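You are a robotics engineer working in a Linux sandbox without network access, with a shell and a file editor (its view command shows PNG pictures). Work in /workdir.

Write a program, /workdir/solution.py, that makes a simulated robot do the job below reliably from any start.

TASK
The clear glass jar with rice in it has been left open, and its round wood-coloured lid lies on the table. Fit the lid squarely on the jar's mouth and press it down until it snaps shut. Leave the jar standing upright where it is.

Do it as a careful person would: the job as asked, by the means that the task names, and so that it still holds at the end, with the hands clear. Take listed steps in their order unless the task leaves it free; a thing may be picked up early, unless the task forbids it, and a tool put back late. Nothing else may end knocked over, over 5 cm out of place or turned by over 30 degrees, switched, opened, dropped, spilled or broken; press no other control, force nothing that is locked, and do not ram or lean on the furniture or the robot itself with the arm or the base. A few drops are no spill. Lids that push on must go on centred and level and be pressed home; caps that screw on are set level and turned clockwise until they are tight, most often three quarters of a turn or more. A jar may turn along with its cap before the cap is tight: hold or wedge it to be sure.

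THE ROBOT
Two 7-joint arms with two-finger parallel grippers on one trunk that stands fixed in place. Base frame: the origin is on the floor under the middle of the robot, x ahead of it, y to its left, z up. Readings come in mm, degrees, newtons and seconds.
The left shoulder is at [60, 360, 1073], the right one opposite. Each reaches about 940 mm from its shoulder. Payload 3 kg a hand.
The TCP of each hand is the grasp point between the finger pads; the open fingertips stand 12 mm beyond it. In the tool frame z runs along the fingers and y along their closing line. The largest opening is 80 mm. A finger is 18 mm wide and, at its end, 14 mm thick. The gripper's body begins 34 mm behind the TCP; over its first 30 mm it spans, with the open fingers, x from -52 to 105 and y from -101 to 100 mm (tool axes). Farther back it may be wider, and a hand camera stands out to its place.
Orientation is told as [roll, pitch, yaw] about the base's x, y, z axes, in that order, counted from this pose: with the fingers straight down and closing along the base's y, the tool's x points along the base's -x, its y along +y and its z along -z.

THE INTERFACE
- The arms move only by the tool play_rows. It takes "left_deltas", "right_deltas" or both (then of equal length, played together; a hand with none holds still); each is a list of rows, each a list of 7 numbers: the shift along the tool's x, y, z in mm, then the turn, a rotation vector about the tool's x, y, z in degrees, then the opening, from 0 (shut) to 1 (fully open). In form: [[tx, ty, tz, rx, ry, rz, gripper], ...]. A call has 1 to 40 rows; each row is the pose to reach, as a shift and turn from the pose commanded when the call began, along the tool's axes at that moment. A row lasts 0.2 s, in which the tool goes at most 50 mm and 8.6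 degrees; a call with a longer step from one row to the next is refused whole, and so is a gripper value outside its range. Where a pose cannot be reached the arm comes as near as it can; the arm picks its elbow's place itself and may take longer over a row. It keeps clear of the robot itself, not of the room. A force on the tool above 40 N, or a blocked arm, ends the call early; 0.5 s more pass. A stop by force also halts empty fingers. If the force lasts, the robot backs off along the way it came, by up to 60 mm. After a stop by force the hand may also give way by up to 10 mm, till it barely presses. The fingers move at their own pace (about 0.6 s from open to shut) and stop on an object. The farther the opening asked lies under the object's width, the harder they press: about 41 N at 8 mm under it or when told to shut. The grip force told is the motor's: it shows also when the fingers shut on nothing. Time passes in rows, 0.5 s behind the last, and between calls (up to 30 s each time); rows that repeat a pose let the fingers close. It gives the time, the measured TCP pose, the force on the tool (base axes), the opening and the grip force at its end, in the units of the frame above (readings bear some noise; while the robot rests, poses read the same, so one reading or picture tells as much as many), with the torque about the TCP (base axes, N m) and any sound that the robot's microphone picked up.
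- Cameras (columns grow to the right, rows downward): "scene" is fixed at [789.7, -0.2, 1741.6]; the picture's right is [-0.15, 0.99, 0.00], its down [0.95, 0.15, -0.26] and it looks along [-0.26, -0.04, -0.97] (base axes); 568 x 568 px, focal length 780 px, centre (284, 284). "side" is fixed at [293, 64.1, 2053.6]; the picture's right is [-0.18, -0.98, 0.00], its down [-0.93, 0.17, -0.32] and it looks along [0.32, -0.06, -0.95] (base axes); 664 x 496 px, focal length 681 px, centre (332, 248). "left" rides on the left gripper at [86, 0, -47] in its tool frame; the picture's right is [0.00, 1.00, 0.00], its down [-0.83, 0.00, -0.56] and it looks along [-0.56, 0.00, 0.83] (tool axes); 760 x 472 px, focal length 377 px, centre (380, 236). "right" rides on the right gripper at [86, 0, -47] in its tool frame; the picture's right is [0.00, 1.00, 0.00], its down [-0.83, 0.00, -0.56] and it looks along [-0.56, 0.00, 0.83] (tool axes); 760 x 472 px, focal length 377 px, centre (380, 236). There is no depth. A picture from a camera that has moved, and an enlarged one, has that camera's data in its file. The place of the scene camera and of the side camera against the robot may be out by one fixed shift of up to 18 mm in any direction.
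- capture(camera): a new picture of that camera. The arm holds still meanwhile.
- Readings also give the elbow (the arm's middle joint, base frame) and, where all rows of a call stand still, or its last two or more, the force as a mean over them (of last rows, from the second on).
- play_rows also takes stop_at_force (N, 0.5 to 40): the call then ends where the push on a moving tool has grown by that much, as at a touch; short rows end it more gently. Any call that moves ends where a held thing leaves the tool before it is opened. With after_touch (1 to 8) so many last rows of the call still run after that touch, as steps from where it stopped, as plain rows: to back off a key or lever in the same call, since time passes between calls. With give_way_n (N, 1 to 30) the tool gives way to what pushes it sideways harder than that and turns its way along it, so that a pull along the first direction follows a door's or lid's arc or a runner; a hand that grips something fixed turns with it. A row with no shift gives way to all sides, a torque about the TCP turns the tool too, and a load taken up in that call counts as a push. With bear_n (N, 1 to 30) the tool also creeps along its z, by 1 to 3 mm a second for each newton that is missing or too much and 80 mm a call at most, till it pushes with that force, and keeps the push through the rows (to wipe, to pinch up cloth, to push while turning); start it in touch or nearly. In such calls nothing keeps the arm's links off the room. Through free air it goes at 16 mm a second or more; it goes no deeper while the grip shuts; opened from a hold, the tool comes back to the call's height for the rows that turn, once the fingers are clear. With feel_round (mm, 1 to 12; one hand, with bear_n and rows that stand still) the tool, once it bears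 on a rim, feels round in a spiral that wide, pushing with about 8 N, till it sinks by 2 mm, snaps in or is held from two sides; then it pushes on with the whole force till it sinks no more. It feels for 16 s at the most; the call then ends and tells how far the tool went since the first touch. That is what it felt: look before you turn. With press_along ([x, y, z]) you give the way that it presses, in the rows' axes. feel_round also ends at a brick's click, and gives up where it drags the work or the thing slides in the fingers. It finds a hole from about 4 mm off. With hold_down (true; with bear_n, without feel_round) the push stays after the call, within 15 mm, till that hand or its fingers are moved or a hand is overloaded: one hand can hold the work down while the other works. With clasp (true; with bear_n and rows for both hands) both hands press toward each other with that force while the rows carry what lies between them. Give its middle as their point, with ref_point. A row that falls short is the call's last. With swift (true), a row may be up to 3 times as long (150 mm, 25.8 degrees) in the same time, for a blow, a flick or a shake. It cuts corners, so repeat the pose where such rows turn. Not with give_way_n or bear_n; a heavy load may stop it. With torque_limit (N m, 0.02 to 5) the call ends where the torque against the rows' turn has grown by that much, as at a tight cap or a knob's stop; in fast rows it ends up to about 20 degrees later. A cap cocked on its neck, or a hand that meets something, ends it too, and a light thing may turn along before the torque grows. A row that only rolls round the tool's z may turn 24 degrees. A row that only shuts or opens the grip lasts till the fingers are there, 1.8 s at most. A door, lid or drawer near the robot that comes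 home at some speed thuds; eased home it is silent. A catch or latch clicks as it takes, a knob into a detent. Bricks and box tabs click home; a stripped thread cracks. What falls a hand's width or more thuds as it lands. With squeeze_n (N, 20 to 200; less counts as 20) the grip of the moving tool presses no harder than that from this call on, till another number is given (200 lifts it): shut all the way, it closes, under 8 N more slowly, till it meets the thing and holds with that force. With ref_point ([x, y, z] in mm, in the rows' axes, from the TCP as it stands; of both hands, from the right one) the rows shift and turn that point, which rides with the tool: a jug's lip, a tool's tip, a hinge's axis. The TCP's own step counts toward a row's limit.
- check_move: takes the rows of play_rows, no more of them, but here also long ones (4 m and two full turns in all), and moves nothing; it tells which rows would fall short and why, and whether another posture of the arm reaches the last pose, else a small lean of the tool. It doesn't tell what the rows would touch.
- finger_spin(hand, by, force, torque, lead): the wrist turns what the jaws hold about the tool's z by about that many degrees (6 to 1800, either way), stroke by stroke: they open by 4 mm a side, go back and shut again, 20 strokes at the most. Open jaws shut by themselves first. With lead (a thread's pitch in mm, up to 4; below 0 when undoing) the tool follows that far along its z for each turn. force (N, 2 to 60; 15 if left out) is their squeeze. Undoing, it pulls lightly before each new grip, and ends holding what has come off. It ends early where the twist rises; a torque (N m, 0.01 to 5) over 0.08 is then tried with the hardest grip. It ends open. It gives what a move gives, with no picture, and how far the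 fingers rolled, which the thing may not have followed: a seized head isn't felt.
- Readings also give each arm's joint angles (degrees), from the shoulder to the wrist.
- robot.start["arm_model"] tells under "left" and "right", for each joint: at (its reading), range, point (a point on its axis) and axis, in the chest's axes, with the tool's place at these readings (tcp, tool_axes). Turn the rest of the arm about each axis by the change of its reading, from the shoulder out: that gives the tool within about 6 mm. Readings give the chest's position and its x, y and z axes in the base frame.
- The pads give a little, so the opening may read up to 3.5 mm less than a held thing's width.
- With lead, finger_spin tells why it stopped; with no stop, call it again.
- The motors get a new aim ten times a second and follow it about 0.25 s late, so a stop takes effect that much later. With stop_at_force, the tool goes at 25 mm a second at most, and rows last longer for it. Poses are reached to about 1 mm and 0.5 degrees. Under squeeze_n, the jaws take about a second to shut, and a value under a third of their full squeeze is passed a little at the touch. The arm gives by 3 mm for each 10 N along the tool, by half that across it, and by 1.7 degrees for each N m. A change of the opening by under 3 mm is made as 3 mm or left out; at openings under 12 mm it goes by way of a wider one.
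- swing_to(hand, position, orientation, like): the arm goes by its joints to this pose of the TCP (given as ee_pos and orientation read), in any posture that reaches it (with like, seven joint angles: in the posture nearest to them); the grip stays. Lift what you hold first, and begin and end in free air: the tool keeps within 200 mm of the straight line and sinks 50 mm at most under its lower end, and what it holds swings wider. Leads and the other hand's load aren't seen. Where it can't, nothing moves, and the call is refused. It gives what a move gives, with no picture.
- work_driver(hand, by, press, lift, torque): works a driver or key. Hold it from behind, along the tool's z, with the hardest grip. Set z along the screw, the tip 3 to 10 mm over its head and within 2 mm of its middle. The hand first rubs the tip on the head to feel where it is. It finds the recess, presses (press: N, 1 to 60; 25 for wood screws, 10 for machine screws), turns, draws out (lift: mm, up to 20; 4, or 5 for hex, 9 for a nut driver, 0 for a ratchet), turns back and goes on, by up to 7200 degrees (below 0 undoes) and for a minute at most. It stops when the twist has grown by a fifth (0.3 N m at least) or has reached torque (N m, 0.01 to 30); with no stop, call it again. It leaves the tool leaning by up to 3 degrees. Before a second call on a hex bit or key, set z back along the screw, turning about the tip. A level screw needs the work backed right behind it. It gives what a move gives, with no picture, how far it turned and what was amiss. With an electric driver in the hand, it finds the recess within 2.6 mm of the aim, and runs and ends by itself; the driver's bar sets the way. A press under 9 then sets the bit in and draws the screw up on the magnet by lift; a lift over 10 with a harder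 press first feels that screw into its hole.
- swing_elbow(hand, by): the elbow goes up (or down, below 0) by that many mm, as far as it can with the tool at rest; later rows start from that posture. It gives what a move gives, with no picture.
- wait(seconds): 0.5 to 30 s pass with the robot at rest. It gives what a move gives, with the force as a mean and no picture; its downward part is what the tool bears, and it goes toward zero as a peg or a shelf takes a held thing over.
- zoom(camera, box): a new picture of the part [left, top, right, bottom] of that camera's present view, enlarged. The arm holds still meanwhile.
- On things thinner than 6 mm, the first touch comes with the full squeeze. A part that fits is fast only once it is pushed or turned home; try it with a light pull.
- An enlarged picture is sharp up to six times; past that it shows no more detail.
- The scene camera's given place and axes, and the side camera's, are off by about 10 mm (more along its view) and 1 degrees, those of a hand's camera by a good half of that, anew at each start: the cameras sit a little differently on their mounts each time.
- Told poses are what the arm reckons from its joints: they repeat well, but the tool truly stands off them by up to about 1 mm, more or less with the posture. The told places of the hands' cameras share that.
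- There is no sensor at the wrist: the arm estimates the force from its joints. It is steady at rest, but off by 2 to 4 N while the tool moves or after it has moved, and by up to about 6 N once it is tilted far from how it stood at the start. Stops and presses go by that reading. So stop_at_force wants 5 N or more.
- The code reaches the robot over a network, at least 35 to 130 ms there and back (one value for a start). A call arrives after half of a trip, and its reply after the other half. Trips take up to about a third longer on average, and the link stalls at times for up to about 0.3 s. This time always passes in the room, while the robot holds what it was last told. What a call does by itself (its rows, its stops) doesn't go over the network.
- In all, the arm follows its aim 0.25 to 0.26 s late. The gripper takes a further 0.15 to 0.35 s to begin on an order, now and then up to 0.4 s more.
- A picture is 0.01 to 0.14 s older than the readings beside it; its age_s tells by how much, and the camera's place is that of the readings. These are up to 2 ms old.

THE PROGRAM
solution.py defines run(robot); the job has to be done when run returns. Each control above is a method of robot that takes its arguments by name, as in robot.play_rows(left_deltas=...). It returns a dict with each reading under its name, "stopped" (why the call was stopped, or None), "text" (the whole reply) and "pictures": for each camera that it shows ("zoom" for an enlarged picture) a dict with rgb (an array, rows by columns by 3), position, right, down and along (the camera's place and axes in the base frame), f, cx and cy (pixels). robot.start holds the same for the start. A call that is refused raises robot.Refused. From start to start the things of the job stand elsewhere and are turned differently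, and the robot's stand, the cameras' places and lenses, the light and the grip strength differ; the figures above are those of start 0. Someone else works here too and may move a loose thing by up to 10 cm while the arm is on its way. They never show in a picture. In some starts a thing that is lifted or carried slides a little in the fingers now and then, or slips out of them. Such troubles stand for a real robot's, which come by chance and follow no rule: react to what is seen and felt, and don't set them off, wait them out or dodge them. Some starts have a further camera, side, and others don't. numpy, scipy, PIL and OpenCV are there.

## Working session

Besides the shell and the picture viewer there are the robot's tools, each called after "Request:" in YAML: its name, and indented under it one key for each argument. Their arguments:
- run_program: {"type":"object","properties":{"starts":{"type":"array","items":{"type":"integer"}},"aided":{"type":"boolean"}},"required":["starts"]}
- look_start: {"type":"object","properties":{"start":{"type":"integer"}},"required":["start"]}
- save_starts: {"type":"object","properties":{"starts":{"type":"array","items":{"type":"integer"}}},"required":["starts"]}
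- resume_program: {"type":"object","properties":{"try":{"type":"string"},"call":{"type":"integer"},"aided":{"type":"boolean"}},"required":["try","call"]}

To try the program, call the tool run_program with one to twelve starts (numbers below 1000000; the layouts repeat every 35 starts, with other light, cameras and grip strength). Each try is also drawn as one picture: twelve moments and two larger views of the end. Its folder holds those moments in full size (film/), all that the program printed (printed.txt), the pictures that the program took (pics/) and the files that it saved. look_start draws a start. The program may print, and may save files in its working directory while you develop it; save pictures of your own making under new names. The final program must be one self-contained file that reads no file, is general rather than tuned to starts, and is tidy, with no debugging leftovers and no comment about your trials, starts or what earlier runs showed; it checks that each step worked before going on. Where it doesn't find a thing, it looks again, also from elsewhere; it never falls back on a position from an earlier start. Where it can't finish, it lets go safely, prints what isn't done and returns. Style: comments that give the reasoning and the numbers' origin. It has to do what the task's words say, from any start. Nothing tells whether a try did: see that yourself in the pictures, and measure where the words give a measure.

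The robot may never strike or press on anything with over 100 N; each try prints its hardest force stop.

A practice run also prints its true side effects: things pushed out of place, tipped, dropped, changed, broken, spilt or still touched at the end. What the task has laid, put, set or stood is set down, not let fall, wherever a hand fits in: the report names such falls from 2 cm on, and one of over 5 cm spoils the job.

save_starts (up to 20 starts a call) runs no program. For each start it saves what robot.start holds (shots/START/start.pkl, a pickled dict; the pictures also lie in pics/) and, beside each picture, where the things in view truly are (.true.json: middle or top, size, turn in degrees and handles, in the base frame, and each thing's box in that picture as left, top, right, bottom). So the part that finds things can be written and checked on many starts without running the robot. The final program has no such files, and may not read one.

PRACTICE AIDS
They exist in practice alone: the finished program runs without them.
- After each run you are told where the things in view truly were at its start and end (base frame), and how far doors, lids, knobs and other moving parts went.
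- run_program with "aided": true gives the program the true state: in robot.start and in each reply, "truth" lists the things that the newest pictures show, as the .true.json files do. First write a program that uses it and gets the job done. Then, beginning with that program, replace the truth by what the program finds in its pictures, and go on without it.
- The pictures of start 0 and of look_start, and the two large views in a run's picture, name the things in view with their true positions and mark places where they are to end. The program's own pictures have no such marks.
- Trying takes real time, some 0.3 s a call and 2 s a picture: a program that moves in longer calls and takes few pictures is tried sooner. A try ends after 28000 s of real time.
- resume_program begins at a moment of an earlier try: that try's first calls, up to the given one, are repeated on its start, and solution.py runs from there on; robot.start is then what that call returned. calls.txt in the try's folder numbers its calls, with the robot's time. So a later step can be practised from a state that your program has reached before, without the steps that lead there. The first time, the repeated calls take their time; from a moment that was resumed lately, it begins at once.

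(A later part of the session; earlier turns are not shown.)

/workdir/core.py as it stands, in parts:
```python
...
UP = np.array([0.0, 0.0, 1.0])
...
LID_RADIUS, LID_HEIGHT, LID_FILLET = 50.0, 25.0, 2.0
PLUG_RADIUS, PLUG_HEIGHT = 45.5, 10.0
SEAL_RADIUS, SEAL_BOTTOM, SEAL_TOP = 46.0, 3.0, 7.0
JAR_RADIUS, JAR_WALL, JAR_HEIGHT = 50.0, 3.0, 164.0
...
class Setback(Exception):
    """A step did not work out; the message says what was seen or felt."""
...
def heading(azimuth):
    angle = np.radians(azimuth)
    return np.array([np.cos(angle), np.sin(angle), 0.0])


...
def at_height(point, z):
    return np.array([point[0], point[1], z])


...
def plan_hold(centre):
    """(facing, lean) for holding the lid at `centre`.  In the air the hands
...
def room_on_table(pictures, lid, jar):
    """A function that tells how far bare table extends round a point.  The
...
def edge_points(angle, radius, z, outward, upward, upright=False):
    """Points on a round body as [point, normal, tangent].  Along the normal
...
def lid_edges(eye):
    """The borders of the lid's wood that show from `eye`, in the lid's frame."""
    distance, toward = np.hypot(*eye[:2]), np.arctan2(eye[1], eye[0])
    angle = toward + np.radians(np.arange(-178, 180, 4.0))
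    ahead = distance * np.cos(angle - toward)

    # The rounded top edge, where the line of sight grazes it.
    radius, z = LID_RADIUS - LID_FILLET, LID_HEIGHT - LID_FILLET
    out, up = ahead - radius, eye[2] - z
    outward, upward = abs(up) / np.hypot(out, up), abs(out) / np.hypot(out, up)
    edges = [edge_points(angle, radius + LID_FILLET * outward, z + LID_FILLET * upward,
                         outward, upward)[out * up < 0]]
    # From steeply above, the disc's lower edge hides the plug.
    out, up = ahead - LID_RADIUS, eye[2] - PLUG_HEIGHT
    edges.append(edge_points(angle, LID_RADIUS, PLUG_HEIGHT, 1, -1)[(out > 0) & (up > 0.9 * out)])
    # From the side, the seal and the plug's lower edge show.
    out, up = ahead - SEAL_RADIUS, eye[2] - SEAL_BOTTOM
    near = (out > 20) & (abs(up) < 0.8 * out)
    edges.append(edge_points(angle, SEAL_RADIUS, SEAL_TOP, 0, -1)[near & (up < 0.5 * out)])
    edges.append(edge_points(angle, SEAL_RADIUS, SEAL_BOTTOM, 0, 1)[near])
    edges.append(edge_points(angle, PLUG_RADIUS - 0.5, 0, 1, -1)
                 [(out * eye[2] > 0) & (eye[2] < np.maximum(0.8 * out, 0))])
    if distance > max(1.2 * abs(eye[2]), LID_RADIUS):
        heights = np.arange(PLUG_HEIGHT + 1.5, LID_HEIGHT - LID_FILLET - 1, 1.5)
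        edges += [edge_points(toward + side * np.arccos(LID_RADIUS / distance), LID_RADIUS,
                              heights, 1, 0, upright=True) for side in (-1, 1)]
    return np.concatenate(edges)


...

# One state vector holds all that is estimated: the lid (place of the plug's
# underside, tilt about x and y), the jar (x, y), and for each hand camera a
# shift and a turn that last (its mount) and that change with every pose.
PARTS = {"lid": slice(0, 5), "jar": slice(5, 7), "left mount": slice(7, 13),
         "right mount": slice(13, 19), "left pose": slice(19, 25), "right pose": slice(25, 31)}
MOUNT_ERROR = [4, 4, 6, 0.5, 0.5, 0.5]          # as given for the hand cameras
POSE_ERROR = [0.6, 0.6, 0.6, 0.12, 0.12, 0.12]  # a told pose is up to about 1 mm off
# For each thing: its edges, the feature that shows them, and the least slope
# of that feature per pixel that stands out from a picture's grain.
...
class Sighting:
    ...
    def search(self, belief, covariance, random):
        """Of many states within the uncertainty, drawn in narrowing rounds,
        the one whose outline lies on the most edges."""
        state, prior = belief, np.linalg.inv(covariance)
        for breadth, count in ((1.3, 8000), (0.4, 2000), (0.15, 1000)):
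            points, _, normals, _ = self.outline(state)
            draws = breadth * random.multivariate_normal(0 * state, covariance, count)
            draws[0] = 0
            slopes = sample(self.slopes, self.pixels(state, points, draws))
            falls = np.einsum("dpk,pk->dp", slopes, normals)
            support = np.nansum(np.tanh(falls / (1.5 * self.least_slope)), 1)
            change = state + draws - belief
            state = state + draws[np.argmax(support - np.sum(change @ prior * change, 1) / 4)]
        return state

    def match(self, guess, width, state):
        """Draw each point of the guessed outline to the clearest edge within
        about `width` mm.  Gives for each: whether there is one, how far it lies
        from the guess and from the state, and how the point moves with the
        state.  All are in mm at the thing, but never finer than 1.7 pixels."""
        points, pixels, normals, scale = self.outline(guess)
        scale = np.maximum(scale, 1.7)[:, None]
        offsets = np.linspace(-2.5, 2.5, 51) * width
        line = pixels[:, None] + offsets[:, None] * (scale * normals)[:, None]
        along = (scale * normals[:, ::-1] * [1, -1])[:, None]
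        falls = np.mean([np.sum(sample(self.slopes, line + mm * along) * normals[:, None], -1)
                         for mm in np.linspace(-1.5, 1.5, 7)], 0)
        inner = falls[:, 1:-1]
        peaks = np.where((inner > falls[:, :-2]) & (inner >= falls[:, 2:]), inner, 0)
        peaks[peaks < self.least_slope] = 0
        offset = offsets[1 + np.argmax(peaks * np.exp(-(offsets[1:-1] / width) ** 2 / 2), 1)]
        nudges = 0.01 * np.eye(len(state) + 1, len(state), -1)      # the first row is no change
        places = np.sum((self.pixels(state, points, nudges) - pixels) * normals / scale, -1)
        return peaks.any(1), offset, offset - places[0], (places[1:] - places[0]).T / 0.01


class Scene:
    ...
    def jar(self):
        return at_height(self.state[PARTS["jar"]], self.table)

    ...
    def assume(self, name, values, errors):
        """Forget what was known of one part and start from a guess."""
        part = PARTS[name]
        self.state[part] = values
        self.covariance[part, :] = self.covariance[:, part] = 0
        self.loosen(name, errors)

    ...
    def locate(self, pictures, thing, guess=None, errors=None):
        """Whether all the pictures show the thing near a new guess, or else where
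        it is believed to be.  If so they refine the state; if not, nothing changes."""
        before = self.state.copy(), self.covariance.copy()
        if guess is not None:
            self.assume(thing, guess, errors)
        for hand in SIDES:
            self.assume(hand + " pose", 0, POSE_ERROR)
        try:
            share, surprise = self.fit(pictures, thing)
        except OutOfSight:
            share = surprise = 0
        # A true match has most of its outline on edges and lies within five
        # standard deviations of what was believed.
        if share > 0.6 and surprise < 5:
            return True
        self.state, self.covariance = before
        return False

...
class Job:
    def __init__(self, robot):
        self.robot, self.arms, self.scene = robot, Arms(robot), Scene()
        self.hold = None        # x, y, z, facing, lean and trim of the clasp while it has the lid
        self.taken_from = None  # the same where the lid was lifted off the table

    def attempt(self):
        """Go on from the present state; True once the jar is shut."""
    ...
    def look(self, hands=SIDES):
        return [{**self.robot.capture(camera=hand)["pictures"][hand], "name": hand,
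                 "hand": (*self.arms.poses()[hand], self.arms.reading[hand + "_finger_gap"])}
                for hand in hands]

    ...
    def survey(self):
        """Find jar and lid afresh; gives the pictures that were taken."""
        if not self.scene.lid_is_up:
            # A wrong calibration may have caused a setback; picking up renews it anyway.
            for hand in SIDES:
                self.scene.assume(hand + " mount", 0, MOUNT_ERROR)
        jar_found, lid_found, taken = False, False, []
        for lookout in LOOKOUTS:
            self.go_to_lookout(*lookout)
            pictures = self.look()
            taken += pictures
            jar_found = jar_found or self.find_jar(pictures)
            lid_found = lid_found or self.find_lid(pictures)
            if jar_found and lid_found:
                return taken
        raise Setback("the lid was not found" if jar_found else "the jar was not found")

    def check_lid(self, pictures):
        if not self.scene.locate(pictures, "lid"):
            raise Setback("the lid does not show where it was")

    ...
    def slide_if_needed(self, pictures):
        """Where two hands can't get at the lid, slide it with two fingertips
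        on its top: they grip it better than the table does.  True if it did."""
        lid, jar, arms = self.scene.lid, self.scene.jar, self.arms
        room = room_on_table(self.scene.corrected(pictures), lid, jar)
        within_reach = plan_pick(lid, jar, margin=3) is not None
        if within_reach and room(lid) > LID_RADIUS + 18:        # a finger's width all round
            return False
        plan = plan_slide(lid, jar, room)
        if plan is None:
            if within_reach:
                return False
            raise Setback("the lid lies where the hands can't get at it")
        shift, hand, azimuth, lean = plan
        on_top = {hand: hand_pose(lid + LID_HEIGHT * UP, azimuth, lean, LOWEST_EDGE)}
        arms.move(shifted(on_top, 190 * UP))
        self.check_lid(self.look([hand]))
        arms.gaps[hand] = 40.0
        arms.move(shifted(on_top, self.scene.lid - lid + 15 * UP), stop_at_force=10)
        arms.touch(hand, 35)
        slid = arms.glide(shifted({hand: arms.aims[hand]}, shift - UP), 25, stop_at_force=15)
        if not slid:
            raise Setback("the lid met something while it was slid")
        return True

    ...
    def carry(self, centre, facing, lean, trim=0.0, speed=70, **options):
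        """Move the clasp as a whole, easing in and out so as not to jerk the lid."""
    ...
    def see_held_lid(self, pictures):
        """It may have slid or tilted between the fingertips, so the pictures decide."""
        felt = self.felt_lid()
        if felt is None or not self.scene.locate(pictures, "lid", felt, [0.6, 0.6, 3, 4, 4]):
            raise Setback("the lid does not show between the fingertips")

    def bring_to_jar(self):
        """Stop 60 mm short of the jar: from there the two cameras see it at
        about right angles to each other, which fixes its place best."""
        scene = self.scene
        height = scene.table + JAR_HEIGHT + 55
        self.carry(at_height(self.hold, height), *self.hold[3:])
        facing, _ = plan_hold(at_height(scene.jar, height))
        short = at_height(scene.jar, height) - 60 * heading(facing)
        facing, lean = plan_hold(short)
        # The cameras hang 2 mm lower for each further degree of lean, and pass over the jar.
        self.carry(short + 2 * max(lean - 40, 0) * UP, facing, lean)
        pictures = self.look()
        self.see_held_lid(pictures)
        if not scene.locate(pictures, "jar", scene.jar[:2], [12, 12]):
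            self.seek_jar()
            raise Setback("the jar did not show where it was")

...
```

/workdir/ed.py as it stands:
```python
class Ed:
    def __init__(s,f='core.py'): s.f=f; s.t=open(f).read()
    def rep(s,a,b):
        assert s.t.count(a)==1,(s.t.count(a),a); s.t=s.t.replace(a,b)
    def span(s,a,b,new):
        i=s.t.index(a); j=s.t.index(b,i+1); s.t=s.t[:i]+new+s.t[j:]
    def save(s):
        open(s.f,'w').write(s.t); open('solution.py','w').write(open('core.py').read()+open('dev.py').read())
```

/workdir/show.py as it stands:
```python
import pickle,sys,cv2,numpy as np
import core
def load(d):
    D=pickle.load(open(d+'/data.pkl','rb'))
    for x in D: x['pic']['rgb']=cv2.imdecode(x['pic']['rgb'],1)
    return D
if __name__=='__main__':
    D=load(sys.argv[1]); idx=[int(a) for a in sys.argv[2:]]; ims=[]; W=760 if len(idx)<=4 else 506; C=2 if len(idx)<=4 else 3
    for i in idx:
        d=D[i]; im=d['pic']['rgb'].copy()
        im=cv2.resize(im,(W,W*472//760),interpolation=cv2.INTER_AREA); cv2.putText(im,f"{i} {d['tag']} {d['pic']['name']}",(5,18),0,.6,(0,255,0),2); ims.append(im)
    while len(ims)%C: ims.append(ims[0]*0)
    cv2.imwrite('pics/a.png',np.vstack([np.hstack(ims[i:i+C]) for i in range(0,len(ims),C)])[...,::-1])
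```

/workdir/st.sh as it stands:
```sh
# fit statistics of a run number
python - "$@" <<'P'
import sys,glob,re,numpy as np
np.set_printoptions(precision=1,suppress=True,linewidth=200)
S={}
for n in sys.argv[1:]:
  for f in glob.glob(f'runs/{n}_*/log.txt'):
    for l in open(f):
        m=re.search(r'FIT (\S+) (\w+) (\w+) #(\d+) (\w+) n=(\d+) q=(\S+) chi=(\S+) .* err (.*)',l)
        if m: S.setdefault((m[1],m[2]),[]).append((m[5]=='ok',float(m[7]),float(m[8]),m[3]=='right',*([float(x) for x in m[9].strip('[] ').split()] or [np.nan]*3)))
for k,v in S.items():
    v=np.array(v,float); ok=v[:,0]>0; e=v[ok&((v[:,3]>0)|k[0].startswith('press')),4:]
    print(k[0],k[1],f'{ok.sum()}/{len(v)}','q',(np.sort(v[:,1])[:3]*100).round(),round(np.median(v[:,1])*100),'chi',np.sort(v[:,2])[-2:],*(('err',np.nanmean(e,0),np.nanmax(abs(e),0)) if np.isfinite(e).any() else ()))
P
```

```bash
cd /workdir && python refit.py 013_start9:15:lid:[625.9,-4.4,1002,-1,0] 013_start109:7:lid 013_start107:7:lid 013_start110:17:jar; grep -E "grip|carry|felt \[" runs/013_start9/log.txt | head -6 | sed 's/  */ /g'
```

```text
013_start9:15:lid:[625.9,-4.4,1002,-1,0] (np.float64(0.689922480620155), np.float64(6.127276865934451))
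   lid [ 625.9   -4.4 1002.    -1.     0. ] -> [ 0.38 -0.07 -1.39  1.84 -0.72]
   jar [682.1  -3. ] -> [0. 0.]
   left mount [ 3.1   1.08 -1.8   0.28 -0.05 -0.26] -> [-0.85  0.65 -0.84 -0.08 -0.01  0.01]
   right mount [ 0.78 -1.34 -4.57 -0.38  0.05 -0.01] -> [ 0.51 -0.81  0.43  0.06 -0.05 -0.03]
   left pose [0. 0. 0. 0. 0. 0.] -> [-0.45  1.56 -1.02 -0.21 -0.05  0.  ]
   right pose [0. 0. 0. 0. 0. 0.] -> [-0.1  -1.64  0.72  0.15 -0.01  0.  ]
013_start109:7:lid (np.float64(0.8653846153846154), np.float64(6.034514742570686))
   lid [782.76 -99.55 796.77   0.32   0.5 ] -> [-0.42  0.76 -0.66 -0.6  -0.21]
   jar [831.83 153.51] -> [0. 0.]
   left mount [ 2.26 -0.4   7.75 -0.09  0.31  0.19] -> [ 2.54 -1.08  3.92  0.27 -0.37 -0.5 ]
   right mount [ -4.4   -5.34 -10.34  -0.55   0.23  -0.02] -> [-0.89 -0.64  0.2  -0.08  0.2   0.23]
   left pose [0. 0. 0. 0. 0. 0.] -> [ 0.16 -0.73  1.34  0.12  0.02 -0.01]
   right pose [0. 0. 0. 0. 0. 0.] -> [-0.01  0.19 -0.58 -0.07  0.02  0.03]
013_start107:7:lid (np.float64(0.8846153846153846), np.float64(5.125146782753779))
   lid [ 785.67 -100.58  798.04    0.44    0.17] -> [-0.53  0.4  -0.92 -0.44 -0.14]
   jar [728.96 197.16] -> [0. 0.]
   left mount [-0.79  1.18  5.65  0.03  0.06  0.21] -> [ 1.94 -1.17  3.89  0.24 -0.33 -0.41]
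   right mount [-0.63 -4.15 -5.94 -0.73  0.45  0.09] -> [-1.03 -0.48  0.09  0.01  0.19  0.31]
   left pose [0. 0. 0. 0. 0. 0.] -> [ 0.08 -0.65  1.2   0.11  0.01 -0.  ]
   right pose [0. 0. 0. 0. 0. 0.] -> [-0.1   0.17 -0.29 -0.04  0.    0.03]
013_start110:17:jar (np.float64(0.7407407407407407), np.float64(1.1562617490249882))
   lid [ 551.36  100.22 1003.98    0.74    0.08] -> [-0.01 -0.   -0.01 -0.03 -0.01]
   jar [603.8  103.44] -> [ 0.04 -0.19]
   left mount [ 1.54 -5.7  -8.39  0.05  0.1  -0.13] -> [-0.   -0.08  0.18 -0.06 -0.01  0.01]
   right mount [ 0.27 -4.12  5.37 -0.04  0.29  0.48] -> [ 0.26  0.03  0.12 -0.02 -0.08  0.03]
   left pose [0. 0. 0. 0. 0. 0.] -> [-0.04  0.1   0.21 -0.04 -0.01 -0.  ]
   right pose [0. 0. 0. 0. 0. 0.] -> [ 0.11  0.17  0.35 -0.03  0.01  0.  ]
 50.9 pick_up/grip l [ 655.9 -204. 822.2] e[-3. 2.1 -0.2] F[-10.4 10.9 0. ] g77.0 r [ 716.3 -265. 825. ] e[ 4.8 -6.2 2.6] F[10.7 -8.5 -1.6] g77.2 
 51.7 pick_up/grip l [ 656.3 -204. 822.1] e[-2.6 2.1 -1.7] F[-10.1 10.2 -1.9] g77.0 r [ 716.7 -265.1 824.2] e[ 5.2 -6.3 3.2] F[ 9.4 -7.8 -0.2] g77.2 
 LOOK pick_up felt [ 692.7 -229.4 800.7 -1.2 -1.5] table 800.0
 56.0 bring_to_jar/carry l [ 655.9 -205.1 1025.1] e[-3. 1. -1.2] F[-12.8 12.5 -4. ] g78.1 r [ 715.5 -265.4 1026.1] e[ 4. -6.6 2.6] F[ 13.1 -10.9 0.7] g77.7 
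 61.4 bring_to_jar/carry l [ 617.4 38.8 1024.4] e[ 1.9 4.6 -0.5] F[-1.7 13.2 -3.7] g77.5 r [ 617.2 -46.7 1025.6] e[ 1.7 -6.5 0.7] F[ 0.3 -11.8 -1.5] g77.5 
 LOOK bring_to_jar felt [ 625.4 -4.3 1002.6 -1.2 -0.2] table 800.0
```

View /workdir/pics/a.png

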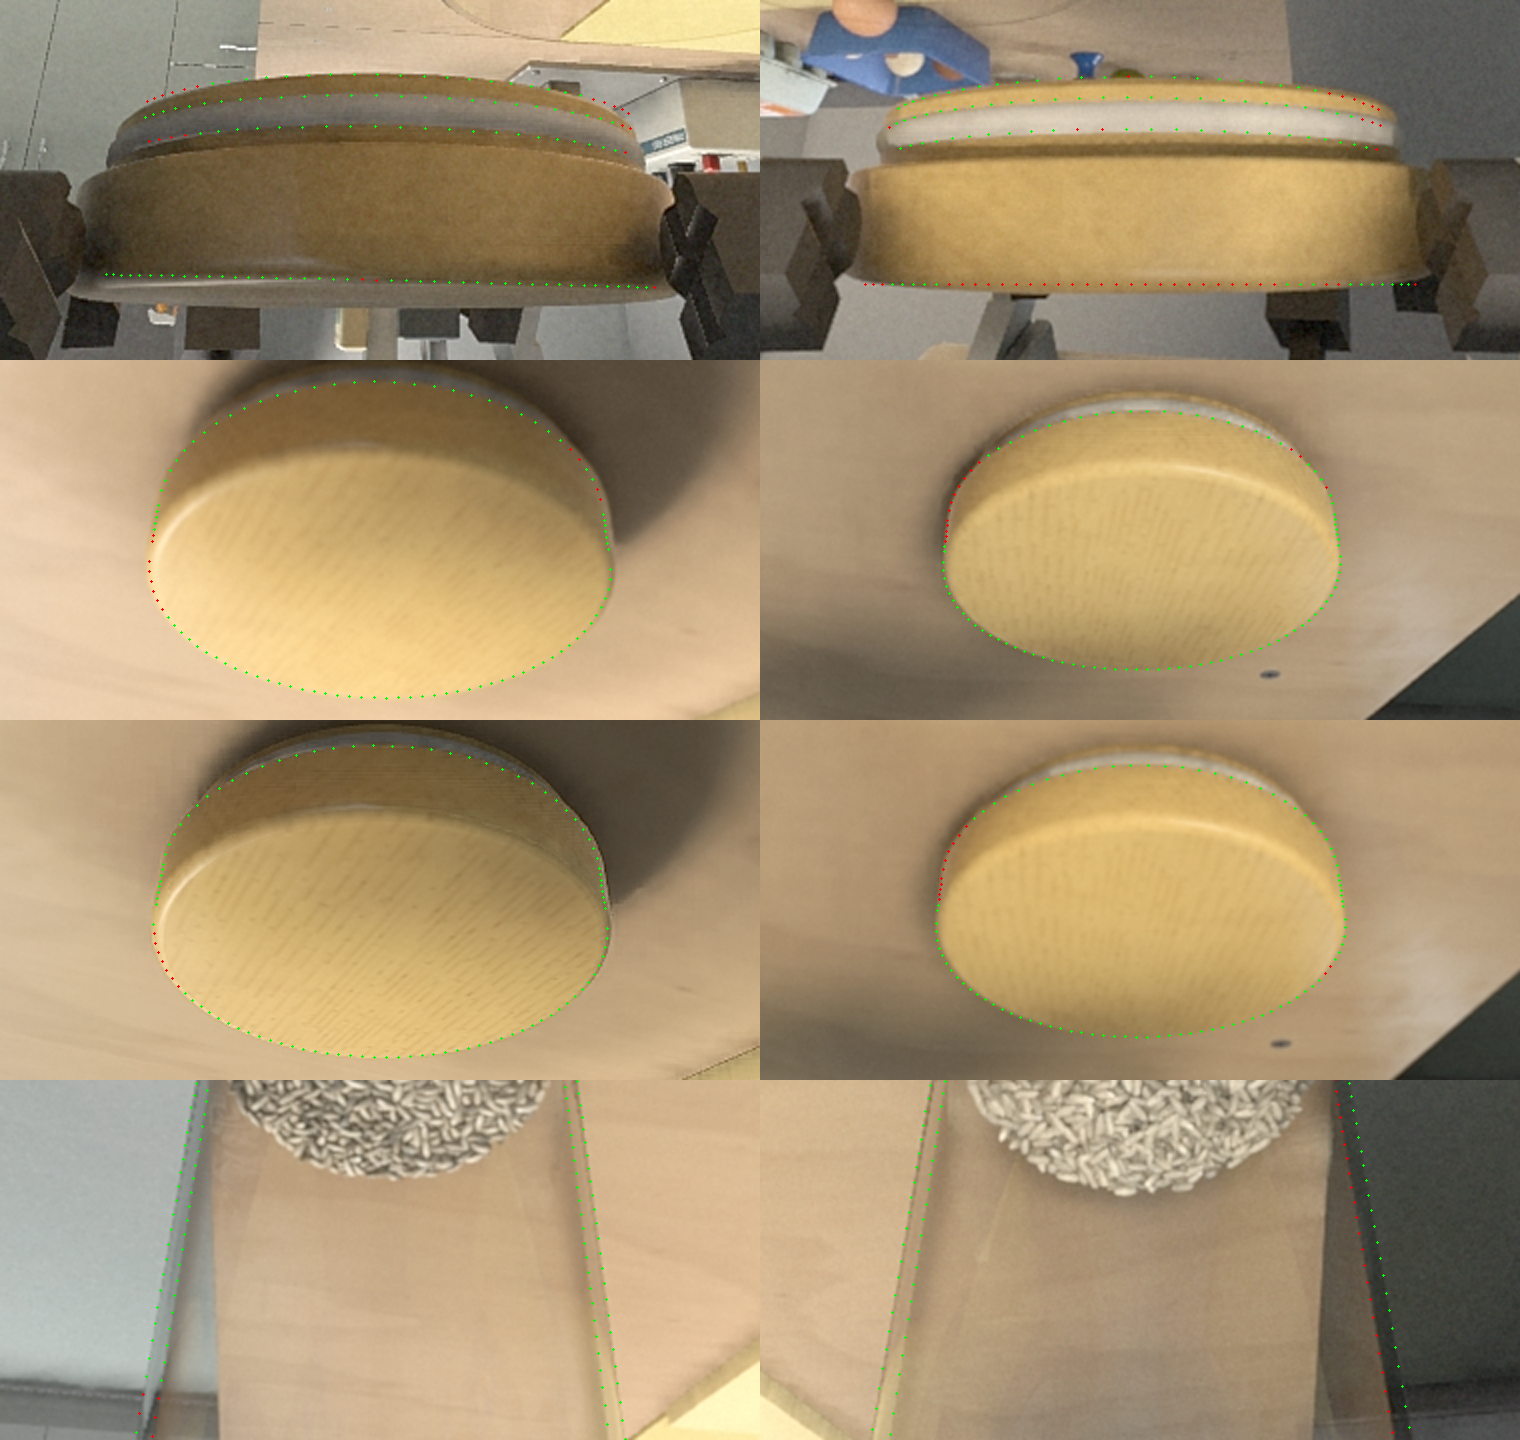

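```bash
cd /workdir && python - <<'E'
from ed import Ed
e=Ed()
e.span("    # The rounded top edge, where","    # From steeply above, the disc's",'''    # The rounded top edge.  Seen at under some 20 degrees the varnished top mirrors
    # the room and its far edge is unsure; seen level, the wood ends at the near edge.
    radius, z = LID_RADIUS - LID_FILLET, LID_HEIGHT - LID_FILLET
    out, up = ahead - radius, eye[2] - z
    outward, upward = abs(up) / np.hypot(out, up), abs(out) / np.hypot(out, up)
    shows = (out < 0) if up > 0.36 * distance else (out > 20) & (up < 0.1 * distance)
    edges = [edge_points(angle, radius + LID_FILLET * outward, z + LID_FILLET * upward,
                         outward, upward)[shows]]
''')
e.span("    if distance > max(1.2 * abs(eye[2]), LID_RADIUS):","    return np.concatenate(edges)",'''    # The upright sides of the disc and, seen level, of the plug beside the seal.
    sides = [(LID_RADIUS, np.arange(PLUG_HEIGHT + 1.5, LID_HEIGHT - LID_FILLET - 1, 1.5), 0.8),
             (PLUG_RADIUS, np.array([SEAL_BOTTOM - 1.5, SEAL_TOP + 1.5]), 0.2)]
    edges += [edge_points(toward + side * np.arccos(radius / distance), radius, z, 1, 0, True)
              for radius, z, steepest in sides for side in (-1, 1)
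              if distance > max(abs(eye[2]) / steepest, radius)]
''')
e.span("# One state vector holds","MOUNT_ERROR",'''# One state vector holds all that is estimated: the lid (place of the plug's
# underside, tilt about x and y), the jar (x, y), and for each hand camera a
# shift and turn that last (mount), a shift and turn that are new with every
# picture (pose), and how far gloss makes an outline seem to lie outward (swell).
PARTS = {"lid": slice(0, 5), "jar": slice(5, 7),
         "left mount": slice(7, 13), "left pose": slice(13, 19), "left swell": slice(19, 20),
         "right mount": slice(20, 26), "right pose": slice(26, 32), "right swell": slice(32, 33)}
''')
e.rep('''        return peaks.any(1), offset, offset - places[0], (places[1:] - places[0]).T / 0.01
''','''        swell = PARTS[self.picture["name"] + " swell"]
        places += (state + nudges)[:, swell]
        return (peaks.any(1), offset - guess[swell], offset - places[0],
                (places[1:] - places[0]).T / 0.01)
''')
e.rep('''            self.assume(hand + " pose", 0, POSE_ERROR)
''','''            self.assume(hand + " pose", 0, POSE_ERROR)
            self.assume(hand + " swell", 0, [0.7 if thing == "lid" else 0.2])
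''')
e.rep("lies within five\n","lies within seven\n"); e.rep("surprise < 5","surprise < 7")
e.rep("change, 1) / 4)]","change, 1) / 2)]")
e.span('''        if not self.scene.locate(pictures, "lid"):''','''            raise Setback("the lid does not show where it was")''','''        """It has to be where it was, or a nudge away."""
        scene = self.scene
        if not (scene.locate(pictures, "lid")
                or scene.locate(pictures, "lid", [*scene.lid, 0, 0], [4, 4, 2, 0.5, 0.5])):
''')
e.span("    def bring_to_jar(self","        pictures = self.look()\n        self.see_held_lid(pictures)\n        if not scene.locate(pictures, \"jar\", scene.jar",'''    def bring_to_jar(self):
        """Stop 60 mm short of the jar or past it, whichever keeps the lid over
        the table: straight above it the two cameras face each other and would
        leave the jar's place between them open."""
        scene = self.scene
        height = scene.table + JAR_HEIGHT + 55
        self.carry(at_height(self.hold, height), *self.hold[3:])
        above = at_height(scene.jar, height)
        short, past = (above + way * heading(plan_hold(above)[0]) for way in (-60, 60))
        stop = past if self.room(short) < LID_RADIUS and plan_hold(past)[1] <= 45 else short
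        facing, lean = plan_hold(stop)
        # The cameras hang 2 mm lower for each further degree of lean, and pass over the jar.
        self.carry(stop + 2 * max(lean - 40, 0) * UP, facing, lean)
''')
e.rep("        room = room_on_table(","        self.room = room = room_on_table(")
e.rep('''lifted off the table
''','''lifted off the table
        self.room = lambda point: np.inf        # see room_on_table; no limit until it is mapped
''')
e.save()
d=Ed('dev.py'); d.rep("chi < 5","chi < 7"); d.save()
E
```

```text
(no output)
```

Request:
run_program:
  starts: [9,107,109,110,111,112,113,114]
  aided: true

```text
start 9: the program ran to its end; ended at 97 s after 70 calls; force stops 0; side effects: none; picture: runs/014_start9/film.png
truly, at the start (base frame, mm): glass storage jar middle [687.0, 0.0, 882.0], turned -125.0 degrees; lid middle [750.0, -170.0, 813.0], turned -90.0 degrees
truly, at the end (base frame, mm): glass storage jar middle [687.0, 0.0, 882.0], turned -125.0 degrees; lid middle [687.0, 0.0, 968.0], turned -135.0 degrees
The lid has snapped shut on the jar.

start 107: the program ran to its end; ended at 97 s after 69 calls; force stops 0; side effects: none; picture: runs/014_start107/film.png
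truly, at the start (base frame, mm): glass storage jar middle [731.0, 198.0, 882.0], turned 104.0 degrees; lid middle [800.0, -120.0, 813.0], turned -90.0 degrees
truly, at the end (base frame, mm): glass storage jar middle [731.0, 198.0, 882.0], turned 104.0 degrees; lid middle [731.0, 198.0, 967.0], turned -140.0 degrees
The lid has snapped shut on the jar.

start 109: the program ran to its end; ended at 96 s after 71 calls; force stops 0; side effects: none; picture: runs/014_start109/film.png
truly, at the start (base frame, mm): glass storage jar middle [841.0, 161.0, 882.0], turned -68.0 degrees; lid middle [800.0, -120.0, 813.0], turned -90.0 degrees
truly, at the end (base frame, mm): glass storage jar middle [841.0, 161.0, 882.0], turned -68.0 degrees; lid middle [841.0, 160.0, 968.0], turned -112.0 degrees
The lid has snapped shut on the jar.

start 110: the program ran to its end; ended at 121 s after 79 calls; force stops 0; side effects: none; picture: runs/014_start110/film.png
truly, at the start (base frame, mm): glass storage jar middle [604.0, 103.0, 882.0], turned -114.0 degrees; lid middle [700.0, -70.0, 813.0], turned -90.0 degrees
truly, at the end (base frame, mm): glass storage jar middle [604.0, 103.0, 882.0], turned -114.0 degrees; lid middle [605.0, 103.0, 968.0], turned -135.0 degrees
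truly, parts that move: left soft finger tip turns from 0 (shut) to 40 (open) degrees: -0 at the start, -0 to -0 on the way, -0 at the end; left soft finger upper link turns from 0 (shut) to 40 (open) degrees: -0.1 at the start, -0.1 to -0.1 on the way, -0.1 at the end; left soft finger lower link turns from 0 (shut) to 40 (open) degrees: -0.1 at the start, -0.1 to -0.1 on the way, -0.1 at the end; left soft finger root turns from 0 (shut) to 40 (open) degrees: -0.2 at the start, -0.2 to -0.2 on the way, -0.2 at the end
Setback: the lid met something while it was slid.
The lid has snapped shut on the jar.

start 111: the program ran to its end; ended at 32 s after 38 calls; force stops 0; side effects: none; picture: runs/014_start111/film.png
truly, at the start (base frame, mm): glass storage jar middle [689.0, 140.0, 882.0], turned 19.0 degrees; lid middle [700.0, -120.0, 813.0], turned -90.0 degrees
truly, at the end (base frame, mm): glass storage jar middle [689.0, 140.0, 882.0], turned 19.0 degrees; lid middle [706.0, -122.0, 944.0], turned -86.0 degrees; small foam sheet middle [1059.0, -354.0, 802.0], turned -90.0 degrees
Setback: the lid left the fingertips, or a hand was stopped, while carrying.
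Setback: row 1 steps farther than a row can; nothing moved.
Setback: row 1 steps farther than a row can; nothing moved.
Setback: row 1 steps farther than a row can; nothing moved.
Setback: row 1 steps farther than a row can; nothing moved.
Setback: row 1 steps farther than a row can; nothing moved.
Setback: row 1 steps farther than a row can; nothing moved.
Setback: row 1 steps farther than a row can; nothing moved.
Setback: row 1 steps farther than a row can; nothing moved.
Setback: row 1 steps farther than a row can; nothing moved.
Setback: row 1 steps farther than a row can; nothing moved.
Setback: row 1 steps farther than a row can; nothing moved.
While drawing back: row 1 steps farther than a row can; nothing moved.
Not done: the jar is not shut (row 1 steps farther than a row can; nothing moved).

start 112: the program ran to its end; ended at 75 s after 60 calls; force stops 0; side effects: none; picture: runs/014_start112/film.png
truly, at the start (base frame, mm): glass storage jar middle [708.0, 62.0, 882.0], turned 95.0 degrees; lid middle [700.0, -170.0, 813.0], turned -90.0 degrees
truly, at the end (base frame, mm): glass storage jar middle [708.0, 62.0, 882.0], turned 95.0 degrees; lid middle [708.0, 62.0, 968.0], turned -127.0 degrees
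The lid has snapped shut on the jar.

start 113: the program ran to its end; ended at 96 s after 70 calls; force stops 0; side effects: none; picture: runs/014_start113/film.png
truly, at the start (base frame, mm): glass storage jar middle [705.0, 51.0, 882.0], turned -120.0 degrees
truly, at the end (base frame, mm): glass storage jar middle [705.0, 51.0, 882.0], turned -120.0 degrees; lid middle [705.0, 51.0, 968.0], turned -121.0 degrees
The lid has snapped shut on the jar.

start 114: the program ran to its end; ended at 102 s after 69 calls; force stops 0; side effects: none; picture: runs/014_start114/film.png
truly, at the start (base frame, mm): glass storage jar middle [687.0, 0.0, 882.0], turned -125.0 degrees; lid middle [750.0, -170.0, 813.0], turned -90.0 degrees
truly, at the end (base frame, mm): glass storage jar middle [687.0, 0.0, 882.0], turned -125.0 degrees; lid middle [687.0, 0.0, 968.0], turned -135.0 degrees
The lid has snapped shut on the jar.
```

```bash
cd /workdir && bash st.sh 014; for d in runs/014*; do grep -E "LOOK set_in" $d/log.txt | awk '{printf "%s ",$4}'; echo; done
```

```text
survey/find_lid lid 15/15 q [69. 71. 74.] 81 chi [2.2 2.4] err [ 2.3  0.7 -0.7] [9.9 8.2 3.4]
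slide_if_needed/check_lid lid 7/7 q [79. 80. 81.] 83 chi [1.1 1.4] err [ 2.8 -0.4 -1. ] [6.7 7.2 3.9]
pick_up/check_lid lid 32/32 q [77. 81. 83.] 90 chi [2.8 3. ] err [ 0.9  0.7 -0.2] [3.6 2.9 4.5]
pick_up/see_held_lid lid 8/8 q [89. 92. 93.] 93 chi [1.8 1.9] err [ 0.3 -0.1  0.2] [0.8 0.6 1.2]
bring_to_jar/see_held_lid lid 7/7 q [88. 89. 89.] 90 chi [1.2 1.7] err [ 0.2 -0.1 -0. ] [1.2 0.8 0.7]
bring_to_jar jar 7/7 q [74. 79. 82.] 90 chi [3.2 3.7] err [ 0.  -0.6  0.5] [0.8 2.8 1.2]
set_in/see_held_lid lid 21/21 q [84. 85. 86.] 91 chi [1.3 1.3] err [ 0.1 -0.   0.1] [1.2 0.7 1.3]
set_in jar 21/21 q [73. 74. 74.] 89 chi [3.4 3.5] err [-0.  -0.3  0.5] [0.9 1.8 1.2]
lies_square lid 7/7 q [84. 86. 89.] 90 chi [0.8 1.4] err [0.3 0.2 0.4] [1.4 0.9 1.1]
press/check_lid lid 7/7 q [74. 80. 82.] 84 chi [1.  2.3] err [0.3 0.1 0.5] [1.7 1.  1.2]
press lid 7/7 q [76. 77. 86.] 86 chi [0.9 1.1] err [ 0.5 -0.2  0.7] [3.1 1.3 1.3]
lid[733,200,996]t3 lid[731,199,983]t0 lid[731,198,969]t1 
lid[843,162,995]t2 lid[841,161,983]t0 lid[841,161,968]t0 
lid[608,103,995]t1 lid[604,103,983]t1 lid[604,103,968]t0 

lid[710,62,995]t2 lid[708,62,983]t0 lid[708,62,968]t0 
lid[708,51,995]t0 lid[705,51,983]t1 lid[705,51,968]t0 
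lid[690,-1,996]t2 lid[687,-1,983]t1 lid[687,0,969]t1 
lid[689,-2,997]t2 lid[687,-2,983]t0 lid[687,-1,969]t1 
```

```bash
cd /workdir && tail -5 runs/014_start111/log.txt | sed 's/  */ /g'; tail -4 runs/014_start111/calls.txt | cut -c1-300; grep slide runs/014_start110/log.txt | sed 's/  */ /g' | cut -c1-200
```

```text
 26.9 pick_up/grip l [678. -86.7 823. ] e[-1.6 3.5 -0.3] F[-7.2 9.7 1.8] g77.0 r [ 717.4 -163.3 824. ] e[ 4. -6.8 0.7] F[ 6.8 -9.4 -0.5] g77.0 
 27.7 pick_up/grip l [678.1 -86.9 823. ] e[-1.5 3.3 -0.8] F[-7.1 9.4 1.8] g77.0 r [ 717.5 -163.3 823.7] e[ 4.1 -6.8 0.9] F[ 5.4 -9.7 -0.2] g77.0 
 LOOK pick_up gla[689,140,882]t0 lid[705,-121,813]t1 felt [ 705. -121.7 800.9 -0.5 -0.5] table 800.9
 FIT pick_up/see_held_lid lid right #10 ok n=2 q=0.93 chi=1.2 [ 705.2 -121.7 801.7 -0.6 -0.7] err [ 0. -0.6 1.2]
 31.2 bring_to_jar/carry l [677.9 -85.7 957.7] e[0. 0. 0.] F[ 0.6 1.3 -0.2] g74.3 r [ 718.4 -164.3 960.8] e[0. 0. 0.] F[ 0.1 -0.6 -0.5] g76.4 {'stopped in row 10 (left hand)': 'the held thing left the tool; the commanded pose is now the measured o'}
23 27.7 s play_rows
24 27.8 s capture
25 27.9 s capture
26 31.2 s play_rows
 5.0 slide_if_needed r [ 712.9 -72. 1028.1] e[-0.1 0.7 -0.1] F[-0.1 -0.7 0.3] g76.0 
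 LOOK slide_if_needed gla[604,103,882]t0 lid[700,-70,813]t0 felt None table 800.0
 FIT slide_if_needed/check_lid lid right #2 ok n=1 q=0.81 chi=1.0 [700.6 -70.6 803.9 0. 0.1] err [ 0.6 -0.6 3.4]
 12.8 slide_if_needed r [709.1 -72.5 855.8] e[-0.2 0.4 -0.1] F[-0.1 -0.6 0.6] g40.0 
 16.3 slide_if_needed r [709.5 -72.6 838.1] e[0. 0. 0.] F[ 0.5 -0.3 1.6] g40.0 {'stopped in row 14 (right hand)': 'the force on the tool changed by as much as was asked; the commanded p'}
 17.3 slide_if_needed r [709.8 -72.4 838. ] e[0.3 0.2 2.9] F[ 1.6 -0.6 6. ] g40.0 
 21.2 slide_if_needed r [ 676.3 -130.3 838.1] e[0. 0. 0.] F[-0.3 -1.2 1.4] g40.0 {'stopped in row 16 (right hand)': 'the force on the tool changed by as much as was asked; the commanded p'}
 28.6 slide_if_needed r [ 678.9 -126.6 1030.1] e[-0.6 0. -0.1] F[0.1 0.3 1.8] g76.0 
 LOOK slide_if_needed gla[604,103,882]t0 lid[668,-126,813]t0 felt None table 800.0
 FIT slide_if_needed/check_lid lid right #5 ok n=1 q=0.83 chi=0.8 [ 671.2 -127.8 803.1 0.1 0.1] err [ 3.2 -1.8 2.6]
 36.4 slide_if_needed r [ 680.2 -127.4 854.9] e[ 0. 0.4 -0.2] F[ 0.3 -0.1 1.4] g40.0 
 39.8 slide_if_needed r [ 680.2 -127.6 838. ] e[0. 0. 0.] F[ 0.2 -0.4 1. ] g40.0 {'stopped in row 14 (right hand)': 'the force on the tool changed by as much as was asked; the commanded p'}
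 40.8 slide_if_needed r [ 680.3 -127.4 838. ] e[0.1 0.2 3. ] F[-1.9 -1.3 6.4] g39.8 
 42.9 slide_if_needed r [ 681.4 -156.8 838. ] e[1.2 0.8 4. ] F[1.4 3.2 8.4] g40.0 
```

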